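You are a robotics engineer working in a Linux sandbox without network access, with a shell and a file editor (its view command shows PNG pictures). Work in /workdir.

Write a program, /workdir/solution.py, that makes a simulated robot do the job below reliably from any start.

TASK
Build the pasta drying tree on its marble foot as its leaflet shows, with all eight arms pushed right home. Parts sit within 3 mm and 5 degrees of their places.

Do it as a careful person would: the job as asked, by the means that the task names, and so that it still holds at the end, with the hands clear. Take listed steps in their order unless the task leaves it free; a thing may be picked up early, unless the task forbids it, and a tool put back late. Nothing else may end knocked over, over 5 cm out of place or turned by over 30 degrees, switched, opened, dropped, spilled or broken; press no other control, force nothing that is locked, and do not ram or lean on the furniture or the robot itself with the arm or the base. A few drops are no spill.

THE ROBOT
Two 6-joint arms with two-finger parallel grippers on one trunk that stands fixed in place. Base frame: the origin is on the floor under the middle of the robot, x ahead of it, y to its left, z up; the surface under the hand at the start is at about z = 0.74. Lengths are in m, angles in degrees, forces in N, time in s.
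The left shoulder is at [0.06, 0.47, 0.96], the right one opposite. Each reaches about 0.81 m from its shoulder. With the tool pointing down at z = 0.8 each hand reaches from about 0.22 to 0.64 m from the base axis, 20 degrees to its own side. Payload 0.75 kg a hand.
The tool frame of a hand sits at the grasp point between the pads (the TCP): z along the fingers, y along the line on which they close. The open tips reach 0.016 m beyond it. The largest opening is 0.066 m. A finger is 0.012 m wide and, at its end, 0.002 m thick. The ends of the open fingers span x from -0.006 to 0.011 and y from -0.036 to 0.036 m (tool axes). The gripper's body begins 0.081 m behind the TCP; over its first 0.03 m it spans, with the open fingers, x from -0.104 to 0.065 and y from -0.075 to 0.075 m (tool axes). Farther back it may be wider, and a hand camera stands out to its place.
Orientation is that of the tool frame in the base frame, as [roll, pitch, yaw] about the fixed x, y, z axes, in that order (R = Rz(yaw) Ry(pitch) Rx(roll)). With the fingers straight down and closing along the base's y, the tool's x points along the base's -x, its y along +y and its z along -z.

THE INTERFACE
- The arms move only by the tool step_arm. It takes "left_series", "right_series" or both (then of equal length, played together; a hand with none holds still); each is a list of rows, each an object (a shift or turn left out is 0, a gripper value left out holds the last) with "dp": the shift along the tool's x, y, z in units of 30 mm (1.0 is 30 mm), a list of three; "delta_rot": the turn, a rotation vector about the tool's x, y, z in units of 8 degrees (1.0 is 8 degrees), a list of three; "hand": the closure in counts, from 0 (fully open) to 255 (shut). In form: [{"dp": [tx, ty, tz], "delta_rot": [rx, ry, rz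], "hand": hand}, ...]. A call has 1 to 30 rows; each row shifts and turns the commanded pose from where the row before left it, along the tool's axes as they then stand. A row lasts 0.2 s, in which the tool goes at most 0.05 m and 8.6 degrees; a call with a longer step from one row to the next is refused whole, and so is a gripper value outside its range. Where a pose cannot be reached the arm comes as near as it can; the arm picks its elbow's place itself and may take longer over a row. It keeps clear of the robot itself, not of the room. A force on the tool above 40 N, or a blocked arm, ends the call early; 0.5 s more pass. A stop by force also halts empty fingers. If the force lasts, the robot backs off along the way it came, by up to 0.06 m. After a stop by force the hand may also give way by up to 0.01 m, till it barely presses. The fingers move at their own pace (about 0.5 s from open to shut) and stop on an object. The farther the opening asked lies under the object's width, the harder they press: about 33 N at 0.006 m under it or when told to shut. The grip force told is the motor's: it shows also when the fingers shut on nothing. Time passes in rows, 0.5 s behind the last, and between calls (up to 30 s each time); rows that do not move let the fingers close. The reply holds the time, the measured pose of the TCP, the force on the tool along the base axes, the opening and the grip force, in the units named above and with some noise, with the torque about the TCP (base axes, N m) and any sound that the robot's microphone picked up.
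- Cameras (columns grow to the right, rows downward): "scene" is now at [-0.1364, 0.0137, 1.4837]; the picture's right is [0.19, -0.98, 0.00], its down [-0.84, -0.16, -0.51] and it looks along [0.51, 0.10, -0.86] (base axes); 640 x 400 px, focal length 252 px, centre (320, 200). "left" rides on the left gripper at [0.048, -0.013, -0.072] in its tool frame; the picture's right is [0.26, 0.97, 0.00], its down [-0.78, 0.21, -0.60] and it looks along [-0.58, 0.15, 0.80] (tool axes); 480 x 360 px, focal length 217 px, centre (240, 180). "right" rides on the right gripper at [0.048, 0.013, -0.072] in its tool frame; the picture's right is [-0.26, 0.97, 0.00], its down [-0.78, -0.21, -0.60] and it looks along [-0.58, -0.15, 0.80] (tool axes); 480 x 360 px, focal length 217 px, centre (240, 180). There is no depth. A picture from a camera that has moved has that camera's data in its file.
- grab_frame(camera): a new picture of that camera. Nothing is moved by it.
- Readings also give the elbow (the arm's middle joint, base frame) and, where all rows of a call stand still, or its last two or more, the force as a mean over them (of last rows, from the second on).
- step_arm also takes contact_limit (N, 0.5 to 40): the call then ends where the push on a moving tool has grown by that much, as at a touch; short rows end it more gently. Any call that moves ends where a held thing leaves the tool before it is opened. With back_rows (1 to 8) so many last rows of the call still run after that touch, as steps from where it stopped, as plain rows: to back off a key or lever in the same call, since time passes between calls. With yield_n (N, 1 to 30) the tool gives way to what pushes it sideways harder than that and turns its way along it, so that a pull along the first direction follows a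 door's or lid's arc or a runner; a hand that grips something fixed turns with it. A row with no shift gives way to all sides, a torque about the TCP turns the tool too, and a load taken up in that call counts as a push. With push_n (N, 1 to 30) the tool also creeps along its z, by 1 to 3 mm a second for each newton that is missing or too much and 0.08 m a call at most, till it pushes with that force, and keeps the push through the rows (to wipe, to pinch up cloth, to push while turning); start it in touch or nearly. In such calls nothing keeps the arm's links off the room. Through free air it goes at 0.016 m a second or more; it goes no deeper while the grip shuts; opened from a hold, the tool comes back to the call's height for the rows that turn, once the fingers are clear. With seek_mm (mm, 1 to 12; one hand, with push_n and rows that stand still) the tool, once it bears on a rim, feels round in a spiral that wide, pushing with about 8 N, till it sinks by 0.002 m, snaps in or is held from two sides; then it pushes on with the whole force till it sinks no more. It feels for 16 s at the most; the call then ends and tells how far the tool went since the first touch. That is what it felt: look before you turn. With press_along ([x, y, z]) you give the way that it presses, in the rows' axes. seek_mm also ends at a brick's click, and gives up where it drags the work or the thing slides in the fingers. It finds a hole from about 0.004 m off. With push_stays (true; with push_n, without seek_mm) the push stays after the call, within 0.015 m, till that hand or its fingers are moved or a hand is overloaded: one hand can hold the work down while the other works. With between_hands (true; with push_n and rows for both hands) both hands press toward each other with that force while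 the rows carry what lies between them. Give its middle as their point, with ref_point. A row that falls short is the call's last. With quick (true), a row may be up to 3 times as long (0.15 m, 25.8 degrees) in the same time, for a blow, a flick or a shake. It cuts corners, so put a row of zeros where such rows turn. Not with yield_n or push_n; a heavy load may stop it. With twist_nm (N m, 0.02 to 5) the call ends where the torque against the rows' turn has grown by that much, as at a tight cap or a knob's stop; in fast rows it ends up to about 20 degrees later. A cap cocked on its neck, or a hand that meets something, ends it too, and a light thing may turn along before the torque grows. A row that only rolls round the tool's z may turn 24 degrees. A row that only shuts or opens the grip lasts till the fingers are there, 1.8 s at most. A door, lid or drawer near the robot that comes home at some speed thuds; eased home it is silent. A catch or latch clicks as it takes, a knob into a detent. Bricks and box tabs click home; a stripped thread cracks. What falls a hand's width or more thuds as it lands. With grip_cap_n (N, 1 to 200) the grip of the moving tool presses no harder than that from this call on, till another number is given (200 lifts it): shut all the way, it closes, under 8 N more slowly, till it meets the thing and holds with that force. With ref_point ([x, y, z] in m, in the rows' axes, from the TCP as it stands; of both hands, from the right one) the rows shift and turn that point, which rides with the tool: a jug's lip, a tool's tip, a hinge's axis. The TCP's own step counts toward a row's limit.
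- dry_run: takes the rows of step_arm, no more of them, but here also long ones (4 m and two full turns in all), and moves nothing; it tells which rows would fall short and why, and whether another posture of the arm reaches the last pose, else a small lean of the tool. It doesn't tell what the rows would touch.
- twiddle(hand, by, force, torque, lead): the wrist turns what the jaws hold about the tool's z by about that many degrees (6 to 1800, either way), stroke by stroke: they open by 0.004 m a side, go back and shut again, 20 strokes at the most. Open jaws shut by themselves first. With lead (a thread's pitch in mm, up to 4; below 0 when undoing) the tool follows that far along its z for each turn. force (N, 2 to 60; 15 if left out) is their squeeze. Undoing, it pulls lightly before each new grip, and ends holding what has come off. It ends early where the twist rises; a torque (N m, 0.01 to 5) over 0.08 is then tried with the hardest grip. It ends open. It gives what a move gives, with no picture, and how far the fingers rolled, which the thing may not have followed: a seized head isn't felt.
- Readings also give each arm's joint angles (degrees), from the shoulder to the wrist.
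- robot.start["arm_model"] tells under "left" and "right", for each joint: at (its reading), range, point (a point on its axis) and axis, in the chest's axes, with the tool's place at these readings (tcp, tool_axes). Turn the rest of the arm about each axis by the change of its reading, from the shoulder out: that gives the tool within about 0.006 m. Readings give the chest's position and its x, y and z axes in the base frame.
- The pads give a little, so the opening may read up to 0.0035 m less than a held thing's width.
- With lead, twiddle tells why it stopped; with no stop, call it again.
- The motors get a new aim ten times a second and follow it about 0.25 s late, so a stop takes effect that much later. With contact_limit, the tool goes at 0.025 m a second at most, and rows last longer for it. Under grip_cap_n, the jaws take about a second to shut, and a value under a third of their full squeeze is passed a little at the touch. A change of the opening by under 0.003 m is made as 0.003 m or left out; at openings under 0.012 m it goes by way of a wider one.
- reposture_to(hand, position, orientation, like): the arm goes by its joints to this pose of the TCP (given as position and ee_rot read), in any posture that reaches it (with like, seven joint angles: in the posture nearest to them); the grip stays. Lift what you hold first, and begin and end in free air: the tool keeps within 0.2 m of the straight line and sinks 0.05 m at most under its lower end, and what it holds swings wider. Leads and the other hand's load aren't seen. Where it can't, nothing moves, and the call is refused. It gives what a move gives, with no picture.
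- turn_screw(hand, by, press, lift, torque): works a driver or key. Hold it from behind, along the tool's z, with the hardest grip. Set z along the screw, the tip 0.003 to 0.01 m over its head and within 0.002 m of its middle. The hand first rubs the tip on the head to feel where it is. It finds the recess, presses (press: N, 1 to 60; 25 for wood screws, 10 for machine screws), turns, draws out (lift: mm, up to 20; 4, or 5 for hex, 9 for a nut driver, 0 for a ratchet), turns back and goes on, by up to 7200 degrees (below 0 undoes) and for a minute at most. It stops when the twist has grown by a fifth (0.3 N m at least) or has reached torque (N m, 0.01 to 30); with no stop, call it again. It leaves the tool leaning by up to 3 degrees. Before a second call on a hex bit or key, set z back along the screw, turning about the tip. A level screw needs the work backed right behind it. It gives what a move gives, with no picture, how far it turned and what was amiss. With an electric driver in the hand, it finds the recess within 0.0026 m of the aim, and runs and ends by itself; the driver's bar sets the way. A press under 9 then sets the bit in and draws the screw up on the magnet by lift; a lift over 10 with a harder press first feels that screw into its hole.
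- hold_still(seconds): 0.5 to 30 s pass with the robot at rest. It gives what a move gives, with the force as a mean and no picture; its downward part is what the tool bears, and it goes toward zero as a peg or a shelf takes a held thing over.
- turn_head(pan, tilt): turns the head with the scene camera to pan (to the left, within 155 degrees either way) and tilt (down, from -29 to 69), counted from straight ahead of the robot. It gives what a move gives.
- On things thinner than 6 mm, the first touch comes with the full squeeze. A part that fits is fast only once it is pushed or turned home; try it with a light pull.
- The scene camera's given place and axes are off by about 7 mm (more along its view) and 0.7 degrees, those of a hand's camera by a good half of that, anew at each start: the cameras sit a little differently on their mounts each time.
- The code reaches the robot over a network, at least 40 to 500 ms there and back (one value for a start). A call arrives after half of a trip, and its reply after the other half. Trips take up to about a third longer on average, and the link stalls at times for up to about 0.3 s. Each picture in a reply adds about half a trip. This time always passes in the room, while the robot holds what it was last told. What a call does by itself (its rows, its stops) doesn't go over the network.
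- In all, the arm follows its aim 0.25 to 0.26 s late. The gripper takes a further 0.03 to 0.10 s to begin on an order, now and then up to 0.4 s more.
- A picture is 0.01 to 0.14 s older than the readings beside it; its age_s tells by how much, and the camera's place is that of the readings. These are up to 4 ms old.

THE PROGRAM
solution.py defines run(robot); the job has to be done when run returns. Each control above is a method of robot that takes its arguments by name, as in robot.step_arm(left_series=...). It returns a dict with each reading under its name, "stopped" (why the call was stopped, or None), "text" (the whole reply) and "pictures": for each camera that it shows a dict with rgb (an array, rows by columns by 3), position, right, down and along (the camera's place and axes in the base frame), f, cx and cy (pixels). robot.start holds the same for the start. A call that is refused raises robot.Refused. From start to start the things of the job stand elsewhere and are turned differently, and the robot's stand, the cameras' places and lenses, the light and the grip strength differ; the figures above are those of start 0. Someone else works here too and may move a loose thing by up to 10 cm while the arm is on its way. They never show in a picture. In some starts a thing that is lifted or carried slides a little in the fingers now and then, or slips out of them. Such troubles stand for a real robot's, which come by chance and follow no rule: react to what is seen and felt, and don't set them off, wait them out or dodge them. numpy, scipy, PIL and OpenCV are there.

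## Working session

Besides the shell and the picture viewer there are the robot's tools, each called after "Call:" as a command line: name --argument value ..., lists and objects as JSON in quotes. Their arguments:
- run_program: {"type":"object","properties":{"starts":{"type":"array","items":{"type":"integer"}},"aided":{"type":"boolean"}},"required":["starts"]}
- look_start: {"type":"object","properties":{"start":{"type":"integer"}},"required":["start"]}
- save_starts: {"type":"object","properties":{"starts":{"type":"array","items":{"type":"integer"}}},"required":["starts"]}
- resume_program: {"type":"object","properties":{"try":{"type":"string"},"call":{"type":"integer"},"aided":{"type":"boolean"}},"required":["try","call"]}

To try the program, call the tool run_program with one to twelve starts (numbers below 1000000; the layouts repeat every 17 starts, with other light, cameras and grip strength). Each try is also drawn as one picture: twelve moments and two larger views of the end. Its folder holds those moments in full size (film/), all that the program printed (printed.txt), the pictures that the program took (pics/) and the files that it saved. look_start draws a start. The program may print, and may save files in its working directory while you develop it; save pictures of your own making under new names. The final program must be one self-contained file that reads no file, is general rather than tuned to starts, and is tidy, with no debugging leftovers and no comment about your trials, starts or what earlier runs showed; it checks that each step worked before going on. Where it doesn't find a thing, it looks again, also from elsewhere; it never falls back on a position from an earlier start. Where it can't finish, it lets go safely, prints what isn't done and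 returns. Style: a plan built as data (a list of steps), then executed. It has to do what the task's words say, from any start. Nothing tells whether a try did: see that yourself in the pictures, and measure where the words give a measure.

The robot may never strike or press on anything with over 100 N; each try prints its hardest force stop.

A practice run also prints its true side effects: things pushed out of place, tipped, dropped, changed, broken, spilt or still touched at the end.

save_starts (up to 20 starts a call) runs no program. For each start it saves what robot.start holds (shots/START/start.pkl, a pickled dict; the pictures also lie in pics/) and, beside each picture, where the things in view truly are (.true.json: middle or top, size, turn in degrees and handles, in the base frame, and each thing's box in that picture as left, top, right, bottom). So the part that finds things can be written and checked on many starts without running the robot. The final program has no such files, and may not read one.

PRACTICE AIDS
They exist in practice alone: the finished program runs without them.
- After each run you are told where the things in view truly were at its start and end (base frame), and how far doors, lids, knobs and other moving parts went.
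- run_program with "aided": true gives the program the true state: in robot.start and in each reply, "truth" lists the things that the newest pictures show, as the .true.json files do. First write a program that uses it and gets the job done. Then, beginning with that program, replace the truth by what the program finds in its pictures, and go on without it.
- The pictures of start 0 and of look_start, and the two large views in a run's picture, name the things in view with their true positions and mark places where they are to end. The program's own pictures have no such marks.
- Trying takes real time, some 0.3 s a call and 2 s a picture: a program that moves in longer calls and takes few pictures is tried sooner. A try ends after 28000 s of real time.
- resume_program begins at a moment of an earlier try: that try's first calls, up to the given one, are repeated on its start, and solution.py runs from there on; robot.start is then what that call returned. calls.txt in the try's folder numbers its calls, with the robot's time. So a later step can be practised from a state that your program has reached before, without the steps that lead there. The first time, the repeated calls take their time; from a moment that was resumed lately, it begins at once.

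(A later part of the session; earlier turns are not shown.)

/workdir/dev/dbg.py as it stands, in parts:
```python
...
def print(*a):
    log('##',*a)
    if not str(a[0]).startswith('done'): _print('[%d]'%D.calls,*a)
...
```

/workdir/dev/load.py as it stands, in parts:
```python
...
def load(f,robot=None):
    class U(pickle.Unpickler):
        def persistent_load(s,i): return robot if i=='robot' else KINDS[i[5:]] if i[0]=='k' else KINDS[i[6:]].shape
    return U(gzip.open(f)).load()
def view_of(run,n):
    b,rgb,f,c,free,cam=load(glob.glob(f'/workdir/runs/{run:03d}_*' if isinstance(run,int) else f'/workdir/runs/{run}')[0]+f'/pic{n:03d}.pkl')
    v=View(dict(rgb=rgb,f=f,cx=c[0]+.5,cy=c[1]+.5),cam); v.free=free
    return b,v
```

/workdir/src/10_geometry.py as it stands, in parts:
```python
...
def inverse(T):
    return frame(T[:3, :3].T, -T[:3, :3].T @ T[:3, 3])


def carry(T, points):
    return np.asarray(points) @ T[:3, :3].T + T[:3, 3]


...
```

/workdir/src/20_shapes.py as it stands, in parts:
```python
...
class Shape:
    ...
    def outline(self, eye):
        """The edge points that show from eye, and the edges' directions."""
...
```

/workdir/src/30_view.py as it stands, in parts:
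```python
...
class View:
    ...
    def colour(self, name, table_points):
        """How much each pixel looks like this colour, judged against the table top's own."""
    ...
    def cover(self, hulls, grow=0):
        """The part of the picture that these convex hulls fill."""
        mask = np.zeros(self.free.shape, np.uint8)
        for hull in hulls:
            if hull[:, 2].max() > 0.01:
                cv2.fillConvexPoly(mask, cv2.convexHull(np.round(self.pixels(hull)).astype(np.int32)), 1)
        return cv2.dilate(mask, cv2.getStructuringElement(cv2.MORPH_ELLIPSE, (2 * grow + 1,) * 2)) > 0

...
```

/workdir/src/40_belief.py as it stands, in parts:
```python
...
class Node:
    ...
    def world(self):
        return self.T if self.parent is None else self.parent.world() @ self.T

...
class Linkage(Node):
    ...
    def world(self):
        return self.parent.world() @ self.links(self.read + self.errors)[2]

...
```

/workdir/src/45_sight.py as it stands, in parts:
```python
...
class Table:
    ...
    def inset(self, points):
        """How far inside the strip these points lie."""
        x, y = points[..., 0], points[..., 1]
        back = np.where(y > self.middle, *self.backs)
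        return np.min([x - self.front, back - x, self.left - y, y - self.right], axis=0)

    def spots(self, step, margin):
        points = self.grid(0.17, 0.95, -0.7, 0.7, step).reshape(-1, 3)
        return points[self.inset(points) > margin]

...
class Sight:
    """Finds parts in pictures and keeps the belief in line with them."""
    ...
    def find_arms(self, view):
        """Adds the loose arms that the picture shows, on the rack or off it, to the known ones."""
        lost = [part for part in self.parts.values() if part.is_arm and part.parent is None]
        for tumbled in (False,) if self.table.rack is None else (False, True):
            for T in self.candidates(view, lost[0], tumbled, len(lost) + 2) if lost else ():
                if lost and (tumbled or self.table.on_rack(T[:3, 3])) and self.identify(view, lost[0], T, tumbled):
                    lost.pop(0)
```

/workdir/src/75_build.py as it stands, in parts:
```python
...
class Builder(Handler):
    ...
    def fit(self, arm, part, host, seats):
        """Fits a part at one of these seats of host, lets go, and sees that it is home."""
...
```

Call:
run_program --starts '[2,3,4,6,7,8,9,10]' --aided true

```text
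start 2: the program ran to its end; ended at 852 s after 317 calls; force stops 0; side effects: none; picture: runs/022_start2/film.png
truly, at the start (base frame, m): marble foot middle [0.437, 0.084, 0.76], turned -116.0 degrees; tall column middle [0.584, 0.178, 0.812], turned -52.0 degrees; dark hub middle [0.422, 0.321, 0.765], turned 42.0 degrees; short spacer middle [0.498, 0.39, 0.767], turned -93.0 degrees; teal hub middle [0.546, 0.29, 0.765], turned 43.0 degrees; ball finial middle [0.4, 0.226, 0.766], turned 70.0 degrees; drying arm middle [0.352, -0.114, 0.761], turned 0.0 degrees; drying arm middle [0.386, -0.123, 0.761], turned 0.0 degrees; drying arm middle [0.419, -0.133, 0.761], turned 0.0 degrees; drying arm middle [0.453, -0.142, 0.761], turned 0.0 degrees; drying arm middle [0.487, -0.152, 0.761], turned 0.0 degrees; drying arm middle [0.521, -0.161, 0.761], turned 0.0 degrees; drying arm middle [0.554, -0.171, 0.761], turned 0.0 degrees; drying arm middle [0.588, -0.18, 0.761], turned 0.0 degrees; arm rest middle [0.47, -0.147, 0.75], turned -106.0 degrees
truly, at the end (base frame, m): marble foot middle [0.437, 0.084, 0.76], turned -116.0 degrees; tall column middle [0.584, 0.178, 0.812], turned -52.0 degrees; dark hub middle [0.422, 0.321, 0.765], turned 42.0 degrees; short spacer middle [0.498, 0.39, 0.767], turned -93.0 degrees; teal hub middle [0.546, 0.29, 0.765], turned 43.0 degrees; ball finial middle [0.4, 0.226, 0.766], turned 70.0 degrees; drying arm middle [0.352, -0.114, 0.761], turned 0.0 degrees; drying arm middle [0.386, -0.123, 0.761], turned 0.0 degrees; drying arm middle [0.419, -0.133, 0.761], turned 0.0 degrees; drying arm middle [0.453, -0.142, 0.761], turned 0.0 degrees; drying arm middle [0.487, -0.152, 0.761], turned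 0.0 degrees; drying arm middle [0.521, -0.161, 0.761], turned 0.0 degrees; drying arm middle [0.554, -0.171, 0.761], turned 0.0 degrees; drying arm middle [0.588, -0.18, 0.761], turned 0.0 degrees
[39] trouble (find the parts): the column is not to be found
[70] trouble (find the parts): the column is not to be found
[99] trouble (find the parts): the column is not to be found
[130] trouble (find the parts): the column is not to be found
[161] trouble (find the parts): the column is not to be found
[192] trouble (find the parts): the column is not to be found
[223] trouble (find the parts): the column is not to be found
[254] trouble (find the parts): the column is not to be found
[285] trouble (find the parts): the column is not to be found
[316] trouble (find the parts): the column is not to be found
[317] not done: find the parts
[317] calls 317 pics 143 cpu 143

start 3: the program ran to its end; ended at 1275 s after 616 calls; force stops 0; side effects: none; picture: runs/022_start3/film.png
truly, at the start (base frame, m): marble foot middle [0.411, 0.025, 0.76], turned -116.0 degrees; tall column middle [0.372, 0.262, 0.812], turned -9.0 degrees; dark hub middle [0.263, 0.369, 0.765], turned 145.0 degrees; short spacer middle [0.33, 0.177, 0.767], turned 122.0 degrees; teal hub middle [0.461, 0.332, 0.765], turned 152.0 degrees; ball finial middle [0.22, 0.211, 0.766], turned 97.0 degrees; drying arm middle [0.237, -0.288, 0.761], turned 0.0 degrees; drying arm middle [0.27, -0.275, 0.761], turned 0.0 degrees; drying arm middle [0.302, -0.263, 0.761], turned 0.0 degrees; drying arm middle [0.335, -0.25, 0.761], turned 0.0 degrees; drying arm middle [0.368, -0.238, 0.761], turned 0.0 degrees; drying arm middle [0.4, -0.225, 0.761], turned 0.0 degrees; drying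 arm middle [0.433, -0.213, 0.761], turned 0.0 degrees; drying arm middle [0.466, -0.2, 0.761], turned 0.0 degrees; arm rest middle [0.351, -0.244, 0.75], turned -69.0 degrees; leaflet middle [0.638, -0.175, 0.873], turned -92.0 degrees
truly, at the end (base frame, m): marble foot middle [0.37, 0.034, 0.76], turned -38.0 degrees; tall column middle [0.37, 0.034, 0.838], turned 52.0 degrees; dark hub middle [0.37, 0.034, 0.921], turned -39.0 degrees; short spacer middle [0.37, 0.034, 0.959], turned 50.0 degrees; teal hub middle [0.37, 0.034, 0.997], turned -131.0 degrees; ball finial middle [0.37, 0.034, 1.034], turned 49.0 degrees; drying arm middle [0.45, 0.044, 0.919], turned -173.0 degrees; drying arm middle [0.359, 0.115, 0.919], turned -83.0 degrees; drying arm middle [0.289, 0.023, 0.919], turned 6.0 degrees; drying arm middle [0.38, -0.047, 0.919], turned 97.0 degrees; drying arm middle [0.43, -0.021, 0.995], turned 138.0 degrees; drying arm middle [0.424, 0.094, 0.995], turned -132.0 degrees; drying arm middle [0.309, 0.087, 0.995], turned -41.0 degrees; drying arm middle [0.316, -0.027, 0.995], turned 48.0 degrees; arm rest middle [0.349, -0.245, 0.75], turned -70.0 degrees
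[462] trouble (push arm 2 of 4 home in the teal hub): the arm 3 does not go into its fit
[616] calls 616 pics 128 cpu 73

start 4: the program ran to its end; ended at 1829 s after 773 calls; force stops 0; side effects: none; picture: runs/022_start4/film.png
truly, at the start (base frame, m): marble foot middle [0.485, -0.086, 0.76], turned -107.0 degrees; tall column middle [0.397, 0.189, 0.812], turned 42.0 degrees; dark hub middle [0.495, 0.241, 0.765], turned -64.0 degrees; short spacer middle [0.434, 0.36, 0.767], turned 117.0 degrees; teal hub middle [0.438, 0.073, 0.765], turned 178.0 degrees; ball finial middle [0.336, 0.049, 0.766], turned 24.0 degrees; drying arm middle [0.359, -0.309, 0.761], turned 0.0 degrees; drying arm middle [0.394, -0.309, 0.761], turned 0.0 degrees; drying arm middle [0.429, -0.308, 0.761], turned 0.0 degrees; drying arm middle [0.464, -0.307, 0.761], turned 0.0 degrees; drying arm middle [0.499, -0.306, 0.761], turned 0.0 degrees; drying arm middle [0.534, -0.305, 0.761], turned 0.0 degrees; drying arm middle [0.569, -0.305, 0.761], turned 0.0 degrees; drying arm middle [0.604, -0.304, 0.761], turned 0.0 degrees; arm rest middle [0.481, -0.307, 0.75], turned -89.0 degrees; leaflet middle [0.749, -0.22, 0.873], turned -90.0 degrees
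truly, at the end (base frame, m): marble foot middle [0.428, 0.007, 0.76], turned -40.0 degrees; tall column middle [0.428, 0.007, 0.838], turned 50.0 degrees; dark hub middle [0.428, 0.007, 0.921], turned -39.0 degrees; short spacer middle [0.428, 0.007, 0.959], turned -37.0 degrees; teal hub middle [0.428, 0.007, 0.997], turned 144.0 degrees; ball finial middle [0.427, 0.007, 1.034], turned -36.0 degrees; drying arm middle [0.509, 0.018, 0.919], turned -173.0 degrees; drying arm middle [0.417, 0.088, 0.919], turned -83.0 degrees; drying arm middle [0.346, -0.004, 0.919], turned 7.0 degrees; drying arm middle [0.439, -0.074, 0.919], turned 97.0 degrees; drying arm middle [0.494, -0.04, 0.995], turned 144.0 degrees; drying arm middle [0.475, 0.073, 0.995], turned -126.0 degrees; drying arm middle [0.361, 0.054, 0.995], turned -35.0 degrees; drying arm middle [0.38, -0.059, 0.995], turned 54.0 degrees
[336] trouble (put the spacer on the dark hub): the spacer slipped from the left hand
[363] trouble (put the spacer on the dark hub): the spacer could not be taken as it lay
[368] trouble (put the spacer on the dark hub): the spacer was not seen where it should be
[389] trouble (put the spacer on the dark hub): the spacer could not be taken as it lay
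[616] trouble (push arm 4 of 4 home in the teal hub): the arm 2 does not go into its fit
[676] trouble (put the finial on the teal hub): the finial does not go into its fit
[698] trouble (put the finial on the teal hub): the finial does not go into its fit
[716] trouble (put the finial on the teal hub): the finial does not go into its fit
[733] trouble (put the finial on the teal hub): the finial does not go into its fit
[773] calls 773 pics 165 cpu 95

start 6: the program ran to its end; ended at 1362 s after 630 calls; force stops 0; side effects: none; picture: runs/022_start6/film.png
truly, at the start (base frame, m): marble foot middle [0.385, 0.021, 0.76], turned -90.0 degrees; tall column middle [0.459, 0.196, 0.812], turned -146.0 degrees; dark hub middle [0.533, -0.007, 0.765], turned 164.0 degrees; short spacer middle [0.436, 0.314, 0.767], turned 58.0 degrees; teal hub middle [0.53, 0.114, 0.765], turned -104.0 degrees; ball finial middle [0.543, 0.317, 0.766], turned 117.0 degrees; drying arm middle [0.284, -0.232, 0.761], turned 0.0 degrees; drying arm middle [0.319, -0.234, 0.761], turned 0.0 degrees; drying arm middle [0.354, -0.236, 0.761], turned 0.0 degrees; drying arm middle [0.389, -0.237, 0.761], turned 0.0 degrees; drying arm middle [0.424, -0.239, 0.761], turned 0.0 degrees; drying arm middle [0.459, -0.24, 0.761], turned 0.0 degrees; drying arm middle [0.494, -0.242, 0.761], turned 0.0 degrees; drying arm middle [0.529, -0.243, 0.761], turned 0.0 degrees; arm rest middle [0.406, -0.238, 0.75], turned -93.0 degrees; leaflet middle [0.694, -0.177, 0.873], turned -89.0 degrees
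truly, at the end (base frame, m): marble foot middle [0.359, 0.045, 0.76], turned 49.0 degrees; tall column middle [0.359, 0.045, 0.838], turned -131.0 degrees; dark hub middle [0.359, 0.045, 0.921], turned -133.0 degrees; short spacer middle [0.359, 0.045, 0.959], turned 137.0 degrees; teal hub middle [0.359, 0.045, 0.997], turned 47.0 degrees; ball finial middle [0.359, 0.045, 1.034], turned 47.0 degrees; drying arm middle [0.44, 0.05, 0.919], turned -177.0 degrees; drying arm middle [0.354, 0.126, 0.919], turned -87.0 degrees; drying arm middle [0.278, 0.04, 0.919], turned 3.0 degrees; drying arm middle [0.364, -0.036, 0.919], turned 93.0 degrees; drying arm middle [0.419, -0.01, 0.995], turned 137.0 degrees; drying arm middle [0.415, 0.105, 0.995], turned -133.0 degrees; drying arm middle [0.298, 0.1, 0.995], turned -42.0 degrees; drying arm middle [0.303, -0.013, 0.995], turned 47.0 degrees
[41] trouble (bring the foot within reach): the foot was not seen where it should be
[291] trouble (push arm 4 of 4 home in the dark hub): the arm 1 does not go into its fit
[608] trouble (put the finial on the teal hub): the finial does not go into its fit
[630] calls 630 pics 133 cpu 77

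start 7: the program ran to its end; ended at 810 s after 344 calls; force stops 0; side effects: none; picture: runs/022_start7/film.png
truly, at the start (base frame, m): marble foot middle [0.32, -0.057, 0.76], turned -83.0 degrees; tall column middle [0.38, 0.242, 0.812], turned -6.0 degrees; dark hub middle [0.277, 0.326, 0.765], turned 88.0 degrees; short spacer middle [0.498, 0.088, 0.767], turned 150.0 degrees; teal hub middle [0.331, 0.13, 0.765], turned 128.0 degrees; ball finial middle [0.238, 0.121, 0.766], turned -81.0 degrees; drying arm middle [0.248, -0.308, 0.761], turned 0.0 degrees; drying arm middle [0.283, -0.31, 0.761], turned 0.0 degrees; drying arm middle [0.318, -0.313, 0.761], turned 0.0 degrees; drying arm middle [0.353, -0.316, 0.761], turned 0.0 degrees; drying arm middle [0.388, -0.319, 0.761], turned 0.0 degrees; drying arm middle [0.423, -0.321, 0.761], turned 0.0 degrees; drying arm middle [0.458, -0.324, 0.761], turned 0.0 degrees; drying arm middle [0.492, -0.327, 0.761], turned 0.0 degrees; arm rest middle [0.37, -0.317, 0.75], turned -94.0 degrees; leaflet middle [0.651, 0.16, 0.873], turned 90.0 degrees
truly, at the end (base frame, m): marble foot middle [0.32, -0.057, 0.76], turned -83.0 degrees; tall column middle [0.38, 0.242, 0.812], turned -6.0 degrees; dark hub middle [0.277, 0.326, 0.765], turned 88.0 degrees; short spacer middle [0.498, 0.088, 0.767], turned 150.0 degrees; teal hub middle [0.331, 0.13, 0.765], turned 128.0 degrees; ball finial middle [0.238, 0.121, 0.766], turned -81.0 degrees; drying arm middle [0.248, -0.308, 0.761], turned 0.0 degrees; drying arm middle [0.283, -0.31, 0.761], turned 0.0 degrees; drying arm middle [0.318, -0.313, 0.761], turned 0.0 degrees; drying arm middle [0.353, -0.316, 0.761], turned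 0.0 degrees; drying arm middle [0.388, -0.319, 0.761], turned 0.0 degrees; drying arm middle [0.423, -0.321, 0.761], turned 0.0 degrees; drying arm middle [0.458, -0.324, 0.761], turned 0.0 degrees; drying arm middle [0.492, -0.327, 0.761], turned 0.0 degrees; arm rest middle [0.37, -0.317, 0.75], turned -94.0 degrees
[72] trouble (find the parts): the arm 2 is not to be found
[102] trouble (find the parts): the arm 2 is not to be found
[132] trouble (find the parts): the arm 2 is not to be found
[162] trouble (find the parts): the arm 2 is not to be found
[192] trouble (find the parts): the arm 2 is not to be found
[222] trouble (find the parts): the arm 2 is not to be found
[252] trouble (find the parts): the arm 2 is not to be found
[283] trouble (find the parts): the arm 3 is not to be found
[313] trouble (find the parts): the arm 3 is not to be found
[343] trouble (find the parts): the arm 3 is not to be found
[344] not done: find the parts
[344] calls 344 pics 159 cpu 122

start 8: the program ran to its end; ended at 455 s after 242 calls; force stops 0; side effects: pt arm is still touched; picture: runs/022_start8/film.png
truly, at the start (base frame, m): marble foot middle [0.385, -0.126, 0.76], turned -154.0 degrees; tall column middle [0.524, 0.3, 0.812], turned -17.0 degrees; dark hub middle [0.325, 0.267, 0.765], turned 166.0 degrees; short spacer middle [0.514, 0.115, 0.767], turned -25.0 degrees; teal hub middle [0.515, 0.028, 0.765], turned 176.0 degrees; ball finial middle [0.509, 0.225, 0.766], turned -60.0 degrees; drying arm middle [0.318, -0.359, 0.761], turned 0.0 degrees; drying arm middle [0.353, -0.36, 0.761], turned 0.0 degrees; drying arm middle [0.388, -0.361, 0.761], turned 0.0 degrees; drying arm middle [0.423, -0.361, 0.761], turned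 0.0 degrees; drying arm middle [0.458, -0.362, 0.761], turned 0.0 degrees; drying arm middle [0.493, -0.363, 0.761], turned 0.0 degrees; drying arm middle [0.528, -0.363, 0.761], turned 0.0 degrees; drying arm middle [0.563, -0.364, 0.761], turned 0.0 degrees; arm rest middle [0.44, -0.362, 0.75], turned -91.0 degrees; leaflet middle [0.699, -0.27, 0.873], turned -90.0 degrees
truly, at the end (base frame, m): marble foot middle [0.353, -0.066, 0.76], turned 165.0 degrees; tall column middle [0.353, -0.066, 0.839], turned 163.0 degrees; dark hub middle [0.353, -0.067, 0.921], turned 163.0 degrees; short spacer middle [0.436, 0.156, 0.767], turned -89.0 degrees; teal hub middle [0.434, 0.317, 0.765], turned 150.0 degrees; ball finial middle [0.509, 0.225, 0.766], turned -60.0 degrees; drying arm middle [0.27, -0.502, 1.084], turned 175.0 degrees; drying arm middle [0.353, -0.36, 0.761], turned -71.0 degrees; drying arm middle [0.388, -0.361, 0.761], turned -71.0 degrees; drying arm middle [0.423, -0.361, 0.761], turned -71.0 degrees; drying arm middle [0.458, -0.362, 0.761], turned -71.0 degrees; drying arm middle [0.493, -0.363, 0.761], turned -71.0 degrees; drying arm middle [0.528, -0.363, 0.761], turned -71.0 degrees; drying arm middle [0.563, -0.364, 0.761], turned -71.0 degrees; arm rest middle [0.44, -0.362, 0.75], turned -91.0 degrees
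[172] trouble (push arm 1 of 4 home in the dark hub): the arm 8 does not go into its fit
[193] trouble (push arm 1 of 4 home in the dark hub): the arm 8 does not go into its fit
[213] trouble (push arm 1 of 4 home in the dark hub): the arm 8 does not go into its fit
[237] trouble (push arm 1 of 4 home in the dark hub): the arm 8 does not go into its fit
[237] trouble (push arm 1 of 4 home in the dark hub): there is no place to put the arm 8 down
[237] trouble (push arm 1 of 4 home in the dark hub): there is no place to put the arm 8 down
[237] trouble (push arm 1 of 4 home in the dark hub): there is no place to put the arm 8 down
[237] trouble (push arm 1 of 4 home in the dark hub): there is no place to put the arm 8 down
[237] trouble (push arm 1 of 4 home in the dark hub): there is no place to put the arm 8 down
[237] trouble (push arm 1 of 4 home in the dark hub): there is no place to put the arm 8 down
[241] there is no place to put the arm 8 down
[242] not done: push arm 1 of 4 home in the dark hub
[242] calls 242 pics 56 cpu 32

start 9: the program ran to its end; ended at 1459 s after 759 calls; force stops 0; side effects: pt arm on the floor; picture: runs/022_start9/film.png
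truly, at the start (base frame, m): marble foot middle [0.528, -0.201, 0.76], turned 156.0 degrees; tall column middle [0.541, -0.041, 0.812], turned -84.0 degrees; dark hub middle [0.578, 0.095, 0.765], turned -117.0 degrees; short spacer middle [0.43, 0.268, 0.767], turned -32.0 degrees; teal hub middle [0.46, 0.118, 0.765], turned -74.0 degrees; ball finial middle [0.635, 0.296, 0.766], turned 76.0 degrees; drying arm middle [0.365, -0.41, 0.761], turned 0.0 degrees; drying arm middle [0.4, -0.411, 0.761], turned 0.0 degrees; drying arm middle [0.435, -0.412, 0.761], turned 0.0 degrees; drying arm middle [0.47, -0.413, 0.761], turned 0.0 degrees; drying arm middle [0.505, -0.415, 0.761], turned 0.0 degrees; drying arm middle [0.54, -0.416, 0.761], turned 0.0 degrees; drying arm middle [0.575, -0.417, 0.761], turned 0.0 degrees; drying arm middle [0.61, -0.418, 0.761], turned 0.0 degrees; arm rest middle [0.488, -0.414, 0.75], turned -92.0 degrees; leaflet middle [0.799, -0.32, 0.873], turned -90.0 degrees
truly, at the end (base frame, m): marble foot middle [0.433, 0.005, 0.76], turned 136.0 degrees; tall column middle [0.433, 0.005, 0.838], turned 45.0 degrees; dark hub middle [0.433, 0.005, 0.921], turned 133.0 degrees; short spacer middle [0.433, 0.005, 0.959], turned -138.0 degrees; teal hub middle [0.433, 0.005, 0.997], turned -138.0 degrees; ball finial middle [0.635, 0.296, 0.766], turned 76.0 degrees; drying arm middle [0.351, 0.006, 0.919], turned -86.0 degrees; drying arm middle [0.433, -0.077, 0.919], turned 89.0 degrees; drying arm middle [0.514, 0.004, 0.919], turned 179.0 degrees; drying arm middle [0.435, 0.087, 0.919], turned -91.0 degrees; drying arm middle [0.199, -0.295, 0.005], turned 151.0 degrees; drying arm middle [0.378, 0.065, 0.995], turned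 -48.0 degrees; drying arm middle [0.581, -0.39, 0.761], turned -133.0 degrees; drying arm middle [0.614, -0.422, 0.761], turned -139.0 degrees; arm rest middle [0.492, -0.414, 0.75], turned -94.0 degrees
[48] trouble (bring the foot within reach): the left arm can't reach a pose
[84] trouble (bring the foot within reach): the foot was not seen where it should be
[134] trouble (put the dark hub on the column): the dark hub is turned another way
[334] trouble (push arm 4 of 4 home in the dark hub): the arm 5 does not go into its fit
[454] trouble (push arm 1 of 4 home in the teal hub): the arm 4 does not go into its fit
[481] trouble (push arm 1 of 4 home in the teal hub): the arm 4 was not seen where it should be
[514] trouble (push arm 1 of 4 home in the teal hub): the arm 1 does not go into its fit
[592] trouble (push arm 2 of 4 home in the teal hub): the arm 3 does not go into its fit
[617] trouble (push arm 2 of 4 home in the teal hub): the arm 3 does not go into its fit
[641] trouble (push arm 2 of 4 home in the teal hub): the arm 3 does not go into its fit
[657] trouble (push arm 2 of 4 home in the teal hub): the arm 3 does not go into its fit
[701] trouble (push arm 2 of 4 home in the teal hub): the arm 3 does not go into its fit
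[719] trouble (push arm 2 of 4 home in the teal hub): the arm 3 does not go into its fit
[743] trouble (push arm 2 of 4 home in the teal hub): the arm 3 does not go into its fit
[759] not done: push arm 2 of 4 home in the teal hub
[759] calls 759 pics 173 cpu 107

start 10: the program ran to its end; ended at 1734 s after 858 calls; force stops 0; side effects: none; picture: runs/022_start10/film.png
truly, at the start (base frame, m): marble foot middle [0.592, 0.084, 0.76], turned 7.0 degrees; tall column middle [0.539, 0.215, 0.812], turned -3.0 degrees; dark hub middle [0.43, 0.099, 0.765], turned -98.0 degrees; short spacer middle [0.591, 0.31, 0.767], turned -44.0 degrees; teal hub middle [0.686, 0.382, 0.765], turned 150.0 degrees; ball finial middle [0.488, 0.406, 0.766], turned 172.0 degrees; drying arm middle [0.457, -0.254, 0.761], turned 0.0 degrees; drying arm middle [0.491, -0.262, 0.761], turned 0.0 degrees; drying arm middle [0.525, -0.269, 0.761], turned 0.0 degrees; drying arm middle [0.559, -0.276, 0.761], turned 0.0 degrees; drying arm middle [0.594, -0.283, 0.761], turned 0.0 degrees; drying arm middle [0.628, -0.29, 0.761], turned 0.0 degrees; drying arm middle [0.662, -0.297, 0.761], turned 0.0 degrees; drying arm middle [0.696, -0.304, 0.761], turned 0.0 degrees
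truly, at the end (base frame, m): marble foot middle [0.5, 0.055, 0.76], turned 150.0 degrees; tall column middle [0.5, 0.055, 0.838], turned 151.0 degrees; dark hub middle [0.5, 0.055, 0.921], turned 63.0 degrees; short spacer middle [0.5, 0.055, 0.959], turned -26.0 degrees; teal hub middle [0.5, 0.055, 0.997], turned 155.0 degrees; ball finial middle [0.513, 0.291, 0.766], turned 148.0 degrees; drying arm middle [0.577, 0.081, 0.919], turned -162.0 degrees; drying arm middle [0.474, 0.132, 0.919], turned -72.0 degrees; drying arm middle [0.423, 0.029, 0.919], turned 18.0 degrees; drying arm middle [0.526, -0.022, 0.919], turned 108.0 degrees; drying arm middle [0.573, 0.02, 0.995], turned 154.0 degrees; drying arm middle [0.534, 0.129, 0.995], turned -115.0 degrees; drying arm middle [0.427, 0.091, 0.995], turned -25.0 degrees; drying arm middle [0.464, -0.017, 0.995], turned 149.0 degrees
[57] trouble (bring the foot within reach): the foot slipped from the left hand
[74] trouble (bring the foot within reach): the foot slipped from the left hand
[128] trouble (put the dark hub on the column): the dark hub was not seen where it should be
[625] trouble (put the finial on the teal hub): the finial does not go into its fit
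[651] trouble (put the finial on the teal hub): the finial does not go into its fit
[663] trouble (put the finial on the teal hub): the finial lay awkwardly in the hand
[691] trouble (put the finial on the teal hub): the finial does not go into its fit
[711] trouble (put the finial on the teal hub): the finial does not go into its fit
[764] trouble (put the finial on the teal hub): the finial does not go into its fit
[776] trouble (put the finial on the teal hub): the finial lay awkwardly in the hand
[804] trouble (put the finial on the teal hub): the finial does not go into its fit
[817] trouble (put the finial on the teal hub): the finial does not go into its fit
[845] trouble (put the finial on the teal hub): the finial does not go into its fit
[857] the finial was not seen where it should be
[858] not done: put the finial on the teal hub
[858] calls 858 pics 173 cpu 104
```

```bash
cd /workdir; sed -n 1,70p runs/022_start2/log.txt | cut -c1-170; cat dev/load.py; cat tools/mont.py tools/crop.py
```

```text
[2 1s]  pic 1 left
[2 1s]   calibrate left True [ 55.1 -17.2 -76.5]
[5 5s]  pic 2 right
[5 5s]   calibrate right True [ 48.7  13.4 -76.8]
[8 9s]  pic 3 scene
[10 14s]  pic 4 left
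[10 14s]      ident foot OK 0.93/120 [437.1  83.3 740. ]
[10 14s]      ident spacer OK 0.72/133 [579.  187.7 740. ]
[10 14s]      ident teal hub OK 0.89/245 [532.9 297.  740. ]
[10 14s]      ident arm 1 NO 0.92/109 [ 366.1 -106.5  761.6]
[10 14s]      ident arm 1 NO 0.68/22 [ 572.  -139.9  761. ]
[10 14s]      ident arm 1 NO 0.74/54 [648.  223.4 761. ]
[12 18s]  pic 5 left
[12 18s]      track spacer NO 0.40/205 0.43/205 [578.4 187.9 740. ]
[12 18s]      track teal hub OK 0.77/168 0.77/168 [ 4.7 -8.7 -1.9 -1.   0.8 -0.1]
[12 18s]      ident column NO 0.95/191 [581.7 181.8 739.2]
[12 18s]      ident arm 1 NO 0.69/97 [651.3 111.2 760.8]
[14 23s]  pic 6 left
[14 23s]      track spacer NO 0.51/213 0.53/213 [581.4 182.5 740. ]
[14 23s]      track teal hub OK 0.85/265 [-0.1  2.   0.3  0.5  0.1 -0.2]
[14 23s]      ident column NO 0.96/238 [582.7 182.2 739.4]
[17 34s]  pic 7 right
[17 34s]      ident column NO 0.65/227 [ 447.8 -201.5  751.9]
[17 34s]      ident column NO 0.73/311 [ 573.2 -109.2  733.7]
[17 34s]      ident arm 1 OK 0.99/164 [ 420.5 -134.   761. ]
[17 34s]      ident arm 2 OK 0.74/164 [ 591.2 -190.7  761. ]
[17 34s]      ident arm 3 OK 0.96/164 [ 454.5 -146.3  761. ]
[17 34s]      ident arm 4 OK 0.90/164 [ 555.5 -179.3  761. ]
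[17 34s]      ident arm 5 OK 0.91/141 [ 520.3 -170.7  761. ]
[17 34s]      ident arm 6 OK 0.95/123 [ 384.9 -125.7  761. ]
[17 34s]      ident arm 7 NO 0.68/154 [ 475.3 -198.5  759.9]
[17 34s]      ident arm 7 NO 0.62/154 [724.8 -28.6 765.8]
[20 45s]  pic 8 left
[20 45s]      ident column NO 0.80/247 [654.4 541.6 756.3]
[20 45s]      ident finial OK 0.80/111 [396.1 232.5 740. ]
[22 50s]  pic 9 left
[22 50s]      track teal hub OK 0.81/210 [ 1.3  2.  -0.6  0.1 -0.4 -0.2]
[24 58s]  pic 10 left
[24 58s]      track foot OK 0.85/110 [-0.6 -1.6  1.5 -0.2 -0.1 -0.4]
[24 58s]      track spacer NO 0.50/198 0.52/199 [580.6 184.1 740. ]
[24 58s]      track finial OK 0.85/113 [-0.6 -0.8 -0.3 -0.  -0.  -0.5]
[24 58s]      track arm 3 OK 0.94/120 [-2.1  7.7 -0.  -0.   0.   1.8]
[24 58s]      ident column NO 0.64/171 [605.9 161.3 739.8]
[24 58s]      ident column NO 0.71/143 [623.8 156.5 739.8]
[24 58s]      ident column NO 0.88/199 [581.7 179.7 739. ]
[24 58s]      ident column NO 0.64/171 [605.9 161.3 739.8]
[24 58s]      ident column NO 0.71/143 [623.8 156.5 739.8]
[24 58s]      ident dark hub OK 0.77/268 [417.1 321.9 740. ]
[24 58s]      ident arm 7 NO 0.61/123 [662.4 141.9 761. ]
[24 58s]      ident arm 7 NO 0.65/147 [661.2 119.8 761.1]
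[26 63s]  pic 11 left
[26 63s]      track teal hub OK 0.82/281 [-0.2 -1.  -0.3 -0.1 -0.1 -0. ]
[26 63s]      ident column NO 0.67/246 [561.8 541.3 765.9]
[26 63s]      ident column NO 0.62/279 [646.4 548.9 756.9]
[28 68s]  pic 12 left
[28 68s]      track foot OK 0.96/119 [ 0.3  1.1  0.5  0.2 -0.1  1.2]
[28 68s]      track dark hub OK 0.81/302 [ 0.   0.2  0.   0.  -0.   0. ]
[28 68s]      track spacer NO 0.55/132 0.56/132 [582.  179.2 740. ]
[28 68s]      track finial OK 0.84/110 [-0.1  0.4  0.1 -0.   0.  -0.2]
[28 68s]      ident column NO 0.70/66 [641.8 181.4 740. ]
[28 68s]      ident column NO 0.97/111 [581.1 179.7 739.8]
[28 68s]      ident column NO 0.91/89 [613.5 179.9 754.5]
[28 68s]      ident column NO 0.70/66 [641.8 181.4 740. ]
[28 68s]      ident arm 7 NO 0.64/145 [672.6 178.5 761.1]
[28 68s]      ident arm 7 NO 0.91/78 [ 346.9 -123.8  761.4]
[28 68s]      ident arm 7 NO 0.63/129 [657.  175.7 761. ]
[30 74s]  pic 13 left
[30 74s]      track foot OK 0.93/107 [-0.1 -1.2  1.6 -0.3  0.1  0.8]
[30 74s]      track spacer NO 0.48/213 0.47/213 [582.2 179.2 740. ]
[30 74s]      track arm 1 OK 0.98/102 [-0.1 -0.1  0.2 -0.  -0.  -0. ]
import sys,glob,pickle,types,json
exec(''.join(open(f).read() for f in sorted(glob.glob('/workdir/src/*.py'))))
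np.set_printoptions(precision=1,suppress=True,linewidth=200)
_m=sys.modules['sol']=types.ModuleType('sol')
for _n,_c in list(globals().items()):
    if isinstance(_c,type) and _c.__module__ not in('builtins','collections','itertools','scipy.spatial._qhull'): setattr(_m,_n,_c)
def mmdeg(x): return np.r_[x[:3]/MM,x[3:]/DEG]
def pic(f):
    d=json.load(open(f[:-4]+'.json')); d['rgb']=cv2.imread(f)[:,:,::-1].copy(); return d
import gzip
def load(f,robot=None):
    class U(pickle.Unpickler):
        def persistent_load(s,i): return robot if i=='robot' else KINDS[i[5:]] if i[0]=='k' else KINDS[i[6:]].shape
    return U(gzip.open(f)).load()
def view_of(run,n):
    b,rgb,f,c,free,cam=load(glob.glob(f'/workdir/runs/{run:03d}_*' if isinstance(run,int) else f'/workdir/runs/{run}')[0]+f'/pic{n:03d}.pkl')
    v=View(dict(rgb=rgb,f=f,cx=c[0]+.5,cy=c[1]+.5),cam); v.free=free
    return b,v
import sys, cv2, numpy as np, os
# usage: mont.py out cols scale [rot] files...
out=sys.argv[1]; cols=int(sys.argv[2]); sc=float(sys.argv[3]); fs=sys.argv[4:]
rot=False
if fs[0]=='rot': rot=True; fs=fs[1:]
ims=[]
for f in fs:
    im=cv2.imread(f)
    if rot and 'scene' not in f: im=im[::-1,::-1].copy()
    im=cv2.resize(im,None,fx=sc,fy=sc,interpolation=cv2.INTER_CUBIC if sc>1 else cv2.INTER_AREA)
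    cv2.putText(im,os.path.basename(f)[:-4],(4,14),0,0.5,(0,0,255),1)
    ims.append(im)
H=max(i.shape[0] for i in ims);W=max(i.shape[1] for i in ims)
ims=[cv2.copyMakeBorder(i,0,H-i.shape[0],0,W-i.shape[1],0) for i in ims]
while len(ims)%cols: ims.append(np.zeros_like(ims[0]))
cv2.imwrite(out,np.vstack([np.hstack(ims[i:i+cols]) for i in range(0,len(ims),cols)]))
import sys,cv2,numpy as np,glob
# crop.py run x0 y0 w h scale cols n...   (coordinates in the 2x overlay)
r=glob.glob('/workdir/runs/%s*'%sys.argv[1])[0]; x,y,w,h=map(int,sys.argv[2:6]); sc=float(sys.argv[6]); cols=int(sys.argv[7]); ims=[]
for n in sys.argv[8:]:
    im=cv2.resize(cv2.imread(r+'/fit%03d.jpg'%int(n))[y:y+h,x:x+w],None,fx=sc,fy=sc,interpolation=cv2.INTER_CUBIC if sc>1 else cv2.INTER_AREA); cv2.putText(im,n,(4,16),0,0.6,(0,255,255),2); ims.append(im)
while len(ims)%cols: ims.append(ims[0]*0)
cv2.imwrite('/tmp/m.png',np.vstack([np.hstack(ims[i:i+cols]) for i in range(0,len(ims),cols)]))
```

```bash
cd /workdir; sed -n 1,110p runs/022_start7/log.txt | cut -c1-150
```

```text
[2 2s]  pic 1 left
[2 2s]   calibrate left True [ 43.7 -12.5 -74.8]
[5 5s]  pic 2 right
[5 5s]   calibrate right True [ 53.3   9.6 -72.6]
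[8 9s]  pic 3 scene
[10 14s]  pic 4 right
[10 14s]      track foot OK 0.95/128 [-0.   0.   0.  -0.  -0.   2.4]
[10 14s]      reconsider foot [ 0.   0.1  0.  -0.  -0.  -1.8]
[10 14s]      ident foot OK 0.95/128 [321.9 -54.5 740. ]
[10 14s]      ident column NO 0.94/337 [378.  245.7 740.2]
[10 14s]      ident spacer OK 0.94/202 [496.7  93.8 740. ]
[10 14s]      ident teal hub OK 0.91/222 [330.5 132.2 740. ]
[10 14s]      ident arm 1 NO 0.67/164 [ 621.2 -176.5  762.8]
[10 14s]      ident arm 1 NO 0.60/111 [ 420.8 -263.6  760.9]
[13 24s]  pic 5 left
[13 24s]      track spacer OK 0.94/197 [ 4.   0.6 -5.5  1.9 -1.6 -3. ]
[13 24s]      ident column OK 0.95/255 [379.6 240.8 740. ]
[13 24s]      ident finial OK 0.80/143 [239.1 117.5 740. ]
[15 28s]  pic 6 left
[15 28s]      track column OK 0.98/333 [ 1.8  1.2  1.2  0.   0.  -0.3]
[15 28s]      track spacer OK 0.95/202 [ 0.2  0.6 -0.2  0.  -0.   0.1]
[15 28s]      ident dark hub OK 0.71/135 [277.8 324.8 740. ]
[15 28s]      ident arm 1 NO 0.95/164 [283.7 380.5 760.3]
[15 28s]      ident arm 1 NO 0.78/163 [506.6 381.5 760.8]
[15 28s]      ident arm 1 NO 0.91/164 [390.6 380.9 760.5]
[18 37s]  pic 7 right
[18 37s]      track spacer OK 1.00/112 [ 3.3 -1.2  0.3  0.  -0.1 -0.3]
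[18 37s]      ident arm 1 NO 1.00/164 [ 249.7 -306.1  758.7]
[18 37s]      ident arm 1 NO 0.99/164 [ 284.7 -309.7  759.4]
[18 37s]      ident arm 1 NO 0.99/162 [ 320.  -311.9  759.5]
[18 37s]      ident arm 1 NO 0.98/153 [ 354.9 -314.9  760.2]
[18 37s]      ident arm 1 NO 0.62/144 [ 393.1 -276.1  760.7]
[18 37s]      ident arm 1 NO 0.69/121 [ 427.6 -288.1  760.9]
[18 37s]      ident arm 1 NO 0.95/78 [ 460.6 -323.5  760.5]
[18 37s]      ident arm 1 NO 0.62/97 [ 534.2 -284.1  761.5]
[20 41s]  pic 8 right
[20 41s]      track foot OK 0.85/107 [ 0.8  0.1 -0.1  0.1 -0.2  0.1]
[20 41s]      track teal hub OK 0.87/245 [-0.1 -0.  -0.2  0.  -0.  -0.1]
[20 41s]      ident arm 1 NO 0.99/164 [ 248.7 -305.5  760.1]
[20 41s]      ident arm 1 NO 0.99/164 [ 283.7 -308.6  759.8]
[20 41s]      ident arm 1 NO 0.99/164 [ 318.8 -311.7  760.9]
[20 41s]      ident arm 1 NO 0.99/162 [ 354.1 -314.2  759.9]
[20 41s]      ident arm 1 NO 0.99/164 [ 389.3 -316.9  759.8]
[20 41s]      ident arm 1 NO 0.97/115 [ 423.8 -320.2  761.3]
[22 45s]  pic 9 right
[22 45s]      ident arm 1 NO 0.99/164 [ 249.2 -306.5  760. ]
[22 45s]      ident arm 1 NO 1.00/164 [ 284.2 -310.   761.6]
[22 45s]      ident arm 1 NO 0.99/164 [ 319.4 -312.6  760.6]
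[22 45s]      ident arm 1 NO 0.98/164 [ 354.3 -315.6  761.3]
[22 45s]      ident arm 1 NO 0.96/164 [ 389.8 -318.   759.5]
[22 45s]      ident arm 1 NO 0.90/164 [ 459.  -324.3  761.6]
[22 45s]      ident arm 1 NO 0.91/164 [ 494.4 -327.8  760.8]
[22 45s]      ident arm 1 NO 0.99/164 [ 424.1 -321.4  761.5]
[25 54s]  pic 10 left
[25 54s]      track column OK 0.98/239 [-0.3  0.3 -0.5  0.1  0.1 -0. ]
[25 54s]      track dark hub OK 0.83/224 [ 0.4  0.3 -0.2 -0.  -0.1 -0.2]
[25 54s]      track spacer OK 0.85/204 [ 0.2  0.4 -0.2  0.  -0.   0.2]
[25 54s]      track teal hub OK 0.82/226 [ 0.4 -1.7 -0.5  0.   0.   0.5]
[27 58s]  pic 11 left
[27 58s]      track column OK 0.95/254 [ 0.5  0.4  0.   0.1 -0.1  0.1]
[29 62s]  pic 12 left
[29 62s]      track foot OK 0.97/116 [-1.4  0.  -0.9  0.   0.1  0. ]
[29 62s]      track column OK 0.86/340 [-0.9  0.7  0.3  0.1  0.1  0.1]
[29 62s]      track teal hub OK 0.76/228 0.76/225 [-0.3 -0.3 -0.   0.1 -0.   0. ]
[29 62s]      track finial OK 0.86/118 [ 0.6  0.1 -0.1 -0.  -0.   0.3]
[31 67s]  pic 13 left
[31 67s]      track column OK 0.95/156 [ 0.4 -0.3  0.1 -0.  -0.   0. ]
[31 67s]      track spacer OK 0.92/205 [ 0.1 -0.3  1.1 -0.1 -0.1 -0. ]
[31 67s]      track teal hub OK 0.72/185 0.77/185 [ 0.3  0.1 -0.6  0.1 -0.1 -0. ]
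[33 70s]  pic 14 left
[33 70s]      track foot OK 0.96/79 [ 0.3  1.1 -0.6  0.2 -0.   0.4]
[33 70s]      track column OK 0.94/204 [ 0.4 -0.3 -0.5 -0.1  0.  -0.1]
[33 70s]      track spacer OK 0.97/181 [-0.  -0.1 -0.1  0.  -0.   0.1]
[33 70s]      track teal hub OK 0.86/243 [ 0.2  0.  -0.1 -0.   0.   0. ]
[33 70s]      track finial OK 0.74/113 0.73/113 [ 0.4  0.3 -0.1  0.   0.  -0. ]
[35 75s]  pic 15 left
[35 75s]      track spacer OK 0.93/205 [-0.2 -1.9  1.  -0.2 -0.2 -0.3]
[38 85s]  pic 16 right
[38 85s]      track foot OK 0.96/129 [-0.6  0.   0.4  0.   0.   0.3]
[38 85s]      track column OK 0.94/330 [ 0.3 -0.1 -0.1  0.   0.  -0.1]
[38 85s]      track spacer OK 0.90/202 [ 0.   0.   0.1 -0.  -0.   0. ]
[38 85s]      track teal hub OK 0.87/307 [ 0.1  0.1 -0.  -0.   0.  -0.1]
[38 85s]      ident arm 1 NO 0.68/164 [ 606.4 -180.6  761.3]
[40 89s]  pic 17 right
[40 89s]      track foot OK 0.99/104 [ 0.2 -0.4 -0.3  0.  -0.   0.3]
[40 89s]      track column OK 0.91/172 [ 0.1 -0.  -0.2 -0.  -0.  -0.1]
[40 89s]      track spacer OK 0.87/204 [-0.1  0.2  0.   0.  -0.   0. ]
[42 93s]  pic 18 right
[42 93s]      track foot OK 0.99/88 [ 0.5 -0.8 -0.3 -0.1 -0.1 -0.1]
[42 93s]      track spacer OK 0.94/202 [-0.1  0.1  0.   0.   0.   0. ]
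[42 93s]      ident arm 1 NO 0.97/157 [ 249.7 -308.5  760.8]
[42 93s]      ident arm 1 NO 1.00/164 [ 284.6 -312.3  759.8]
[42 93s]      ident arm 1 NO 0.96/164 [ 354.8 -317.4  759.9]
[42 93s]      ident arm 1 NO 1.00/164 [ 319.9 -314.9  759.9]
[42 93s]      ident arm 1 NO 0.95/144 [ 389.4 -318.3  761. ]
[42 93s]      ident arm 1 NO 0.94/104 [ 425.4 -307.4  761.1]
[44 97s]  pic 19 right
[44 97s]      track foot OK 0.94/97 [0.3 0.2 0.5 0.1 0.  0.1]
[44 97s]      ident arm 1 NO 0.84/164 [ 495.6 -316.7  760.6]
[44 97s]      ident arm 1 NO 0.91/164 [ 459.9 -316.6  761.5]
[44 97s]      track arm 1 OK 0.82/128 [-0.1  0.2  0.4 -0.1 -1.  -0. ]
[44 97s]      reconsider arm 1 [ -0.    0.1 -20.7   0.    0.   -1. ]
[44 97s]      ident arm 1 OK 0.82/128 [ 425.8 -304.5  761. ]
[46 102s]  pic 20 right
[46 102s]      track spacer OK 0.99/140 [-0.6  0.1 -0.5 -0.   0.   0.1]
[46 102s]      track arm 1 OK 0.68/103 0.95/107 [ 0.5 -0.   0.3 -0.1 -0.   0. ]
[46 102s]      ident arm 2 NO 0.99/164 [ 249.9 -306.9  759.7]
[46 102s]      ident arm 2 NO 0.96/156 [ 355.2 -314.6  760.1]
[46 102s]      ident arm 2 NO 1.00/164 [ 285.1 -309.5  759.7]
[46 102s]      ident arm 2 NO 0.93/162 [ 320.  -311.7  760.6]
```

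```bash
cd /workdir; cat > /tmp/a.py <<'E'
exec(open('dev/load.py').read())
ims=[]
for run,n in (('022_start7',8),('022_start7',9),('022_start2',4),('022_start2',6)):
    b,v=view_of(run,n)
    p=v.colour('wood',b.table.spots(0.01,0.01))
    print(len(v.camera.tints), np.percentile(v.camera.tints,[5,20,50,80],axis=0).round(2).tolist())
    ims.append(np.hstack([v.rgb[::-1,::-1,::-1],np.dstack([p[::-1,::-1]*255]*3).astype(np.uint8)]))
cv2.imwrite('/tmp/m.png',np.vstack([np.hstack(ims[:2]),np.hstack(ims[2:])]))
E
python /tmp/a.py
```

```text
1422 [[-0.21, -0.31, 5.0], [-0.18, -0.06, 5.31], [-0.15, -0.05, 5.37], [-0.01, -0.04, 5.42]]
1422 [[-0.21, -0.31, 5.0], [-0.18, -0.06, 5.31], [-0.15, -0.05, 5.37], [-0.01, -0.04, 5.42]]
1358 [[-0.19, -0.2, 5.03], [-0.16, -0.09, 5.2], [-0.14, -0.07, 5.28], [-0.0, -0.06, 5.33]]
1358 [[-0.19, -0.2, 5.03], [-0.16, -0.09, 5.2], [-0.14, -0.07, 5.28], [-0.0, -0.06, 5.33]]
```

View /tmp/m.png

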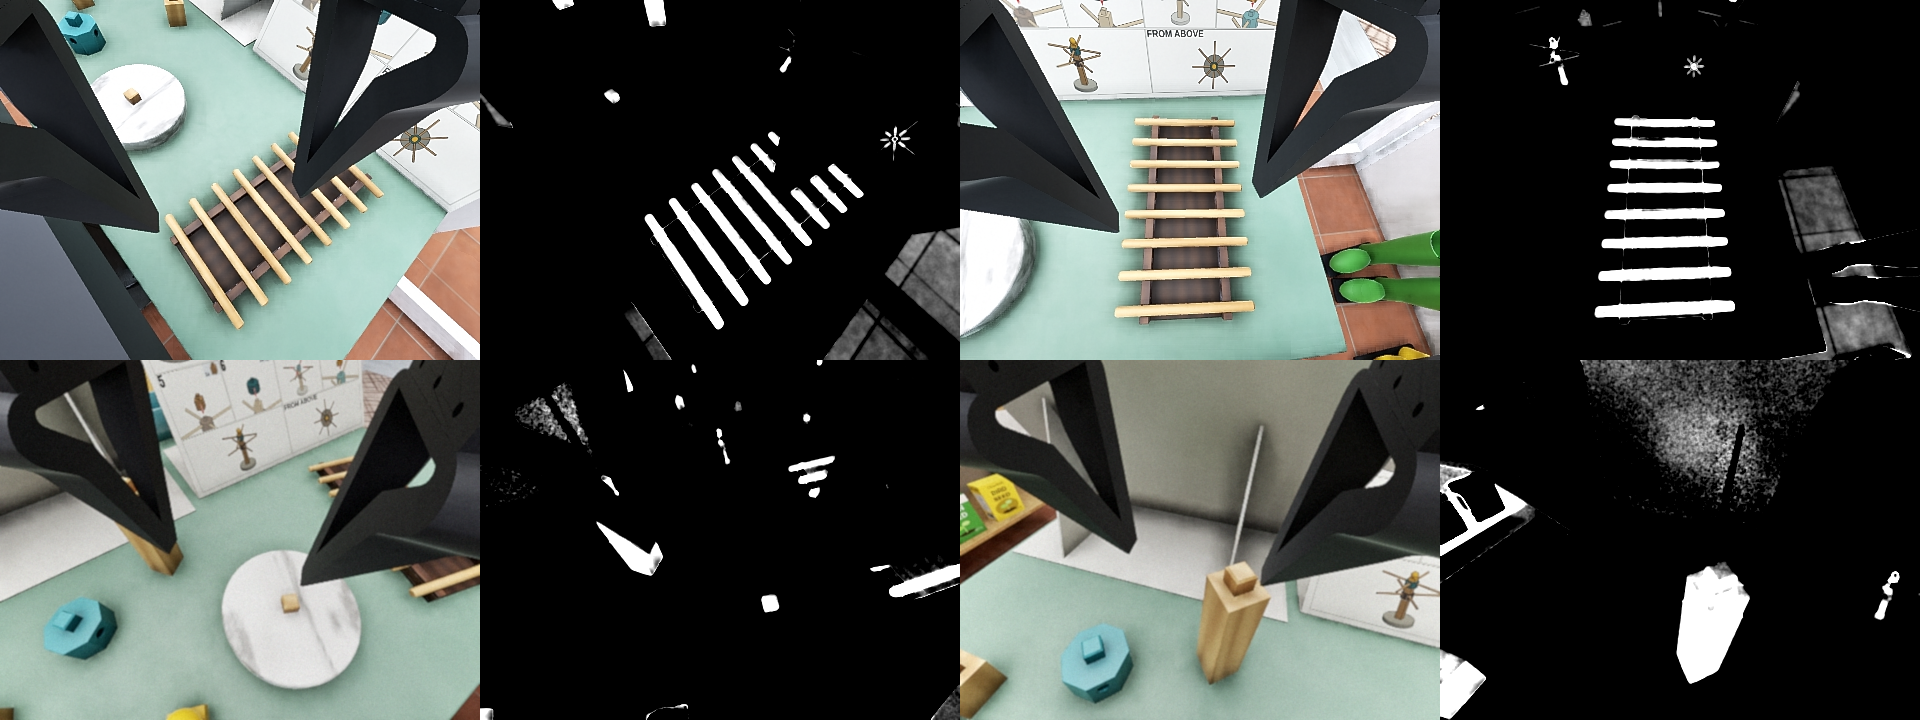

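```bash
cd /workdir; cat > /tmp/a.py <<'E'
exec(open('dev/load.py').read())
b,v=view_of('022_start7',9)
print(b.table.__dict__)
part=b.parts['arm 1']
oc=Sight.convincing
def conv(self,view,part,fit):
    whole = len(part.shape.outline(inverse(fit.T)[:3, 3])[0])
    hulls = [carry(fit.T, hull) for hull in part.shape.hulls]
    paint, body = self.paint(view, part), view.cover(hulls)
    inside = ~(cv2.dilate((~body).astype(np.uint8), np.ones((3, 3))) > 0) & view.free
    around = view.cover(hulls, 5) & ~view.cover(hulls, 2) & view.free
    r=oc(self,view,part,fit)
    print(fit.share,fit.count,whole,np.linalg.norm(fit.T[:3,3]),self.table.inset((view.camera.world() @ fit.T)[:3, 3]),paint[inside].mean(),paint[around].mean(),r)
    return r
Sight.convincing=conv
b.find_arms(v)
E
python /tmp/a.py
```

```text
{'right': np.float64(-0.26999999999999996), 'left': np.float64(0.3700000000000001), 'middle': np.float64(0.05000000000000007), 'front': np.float64(0.215), 'backs': [np.float64(0.54), np.float64(0.55)], 'rack': None}
0.9878048780487805 164 164 0.27726707472798645 -0.036518395898369416 0.9998179 0.016288504 False
1.0 164 164 0.272737390608503 -0.03998761430050146 0.999924 0.003024051 False
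0.9878048780487805 164 164 0.2753309618713208 -0.04260761447032302 0.999299 0.004897704 False
0.975609756097561 164 164 0.28058870351616466 -0.04555705741811483 0.9989824 0.0041059363 False
0.9634146341463414 164 164 0.29249825259440654 -0.04803541544202261 1.0 0.0041615646 False
0.9024390243902439 164 164 0.3211830160218238 -0.05431275108511974 0.9376639 0.0030749107 False
0.9085365853658537 164 164 0.34197802895630064 -0.05783942598898778 0.9955343 0.0101876 False
0.9878048780487805 164 164 0.3042811215529698 -0.05139329668735043 0.9540084 0.005878163 False
0.5975609756097561 164 164 0.44058950529797075 -0.05866717501634411 0.23946312 0.07742149 False
```

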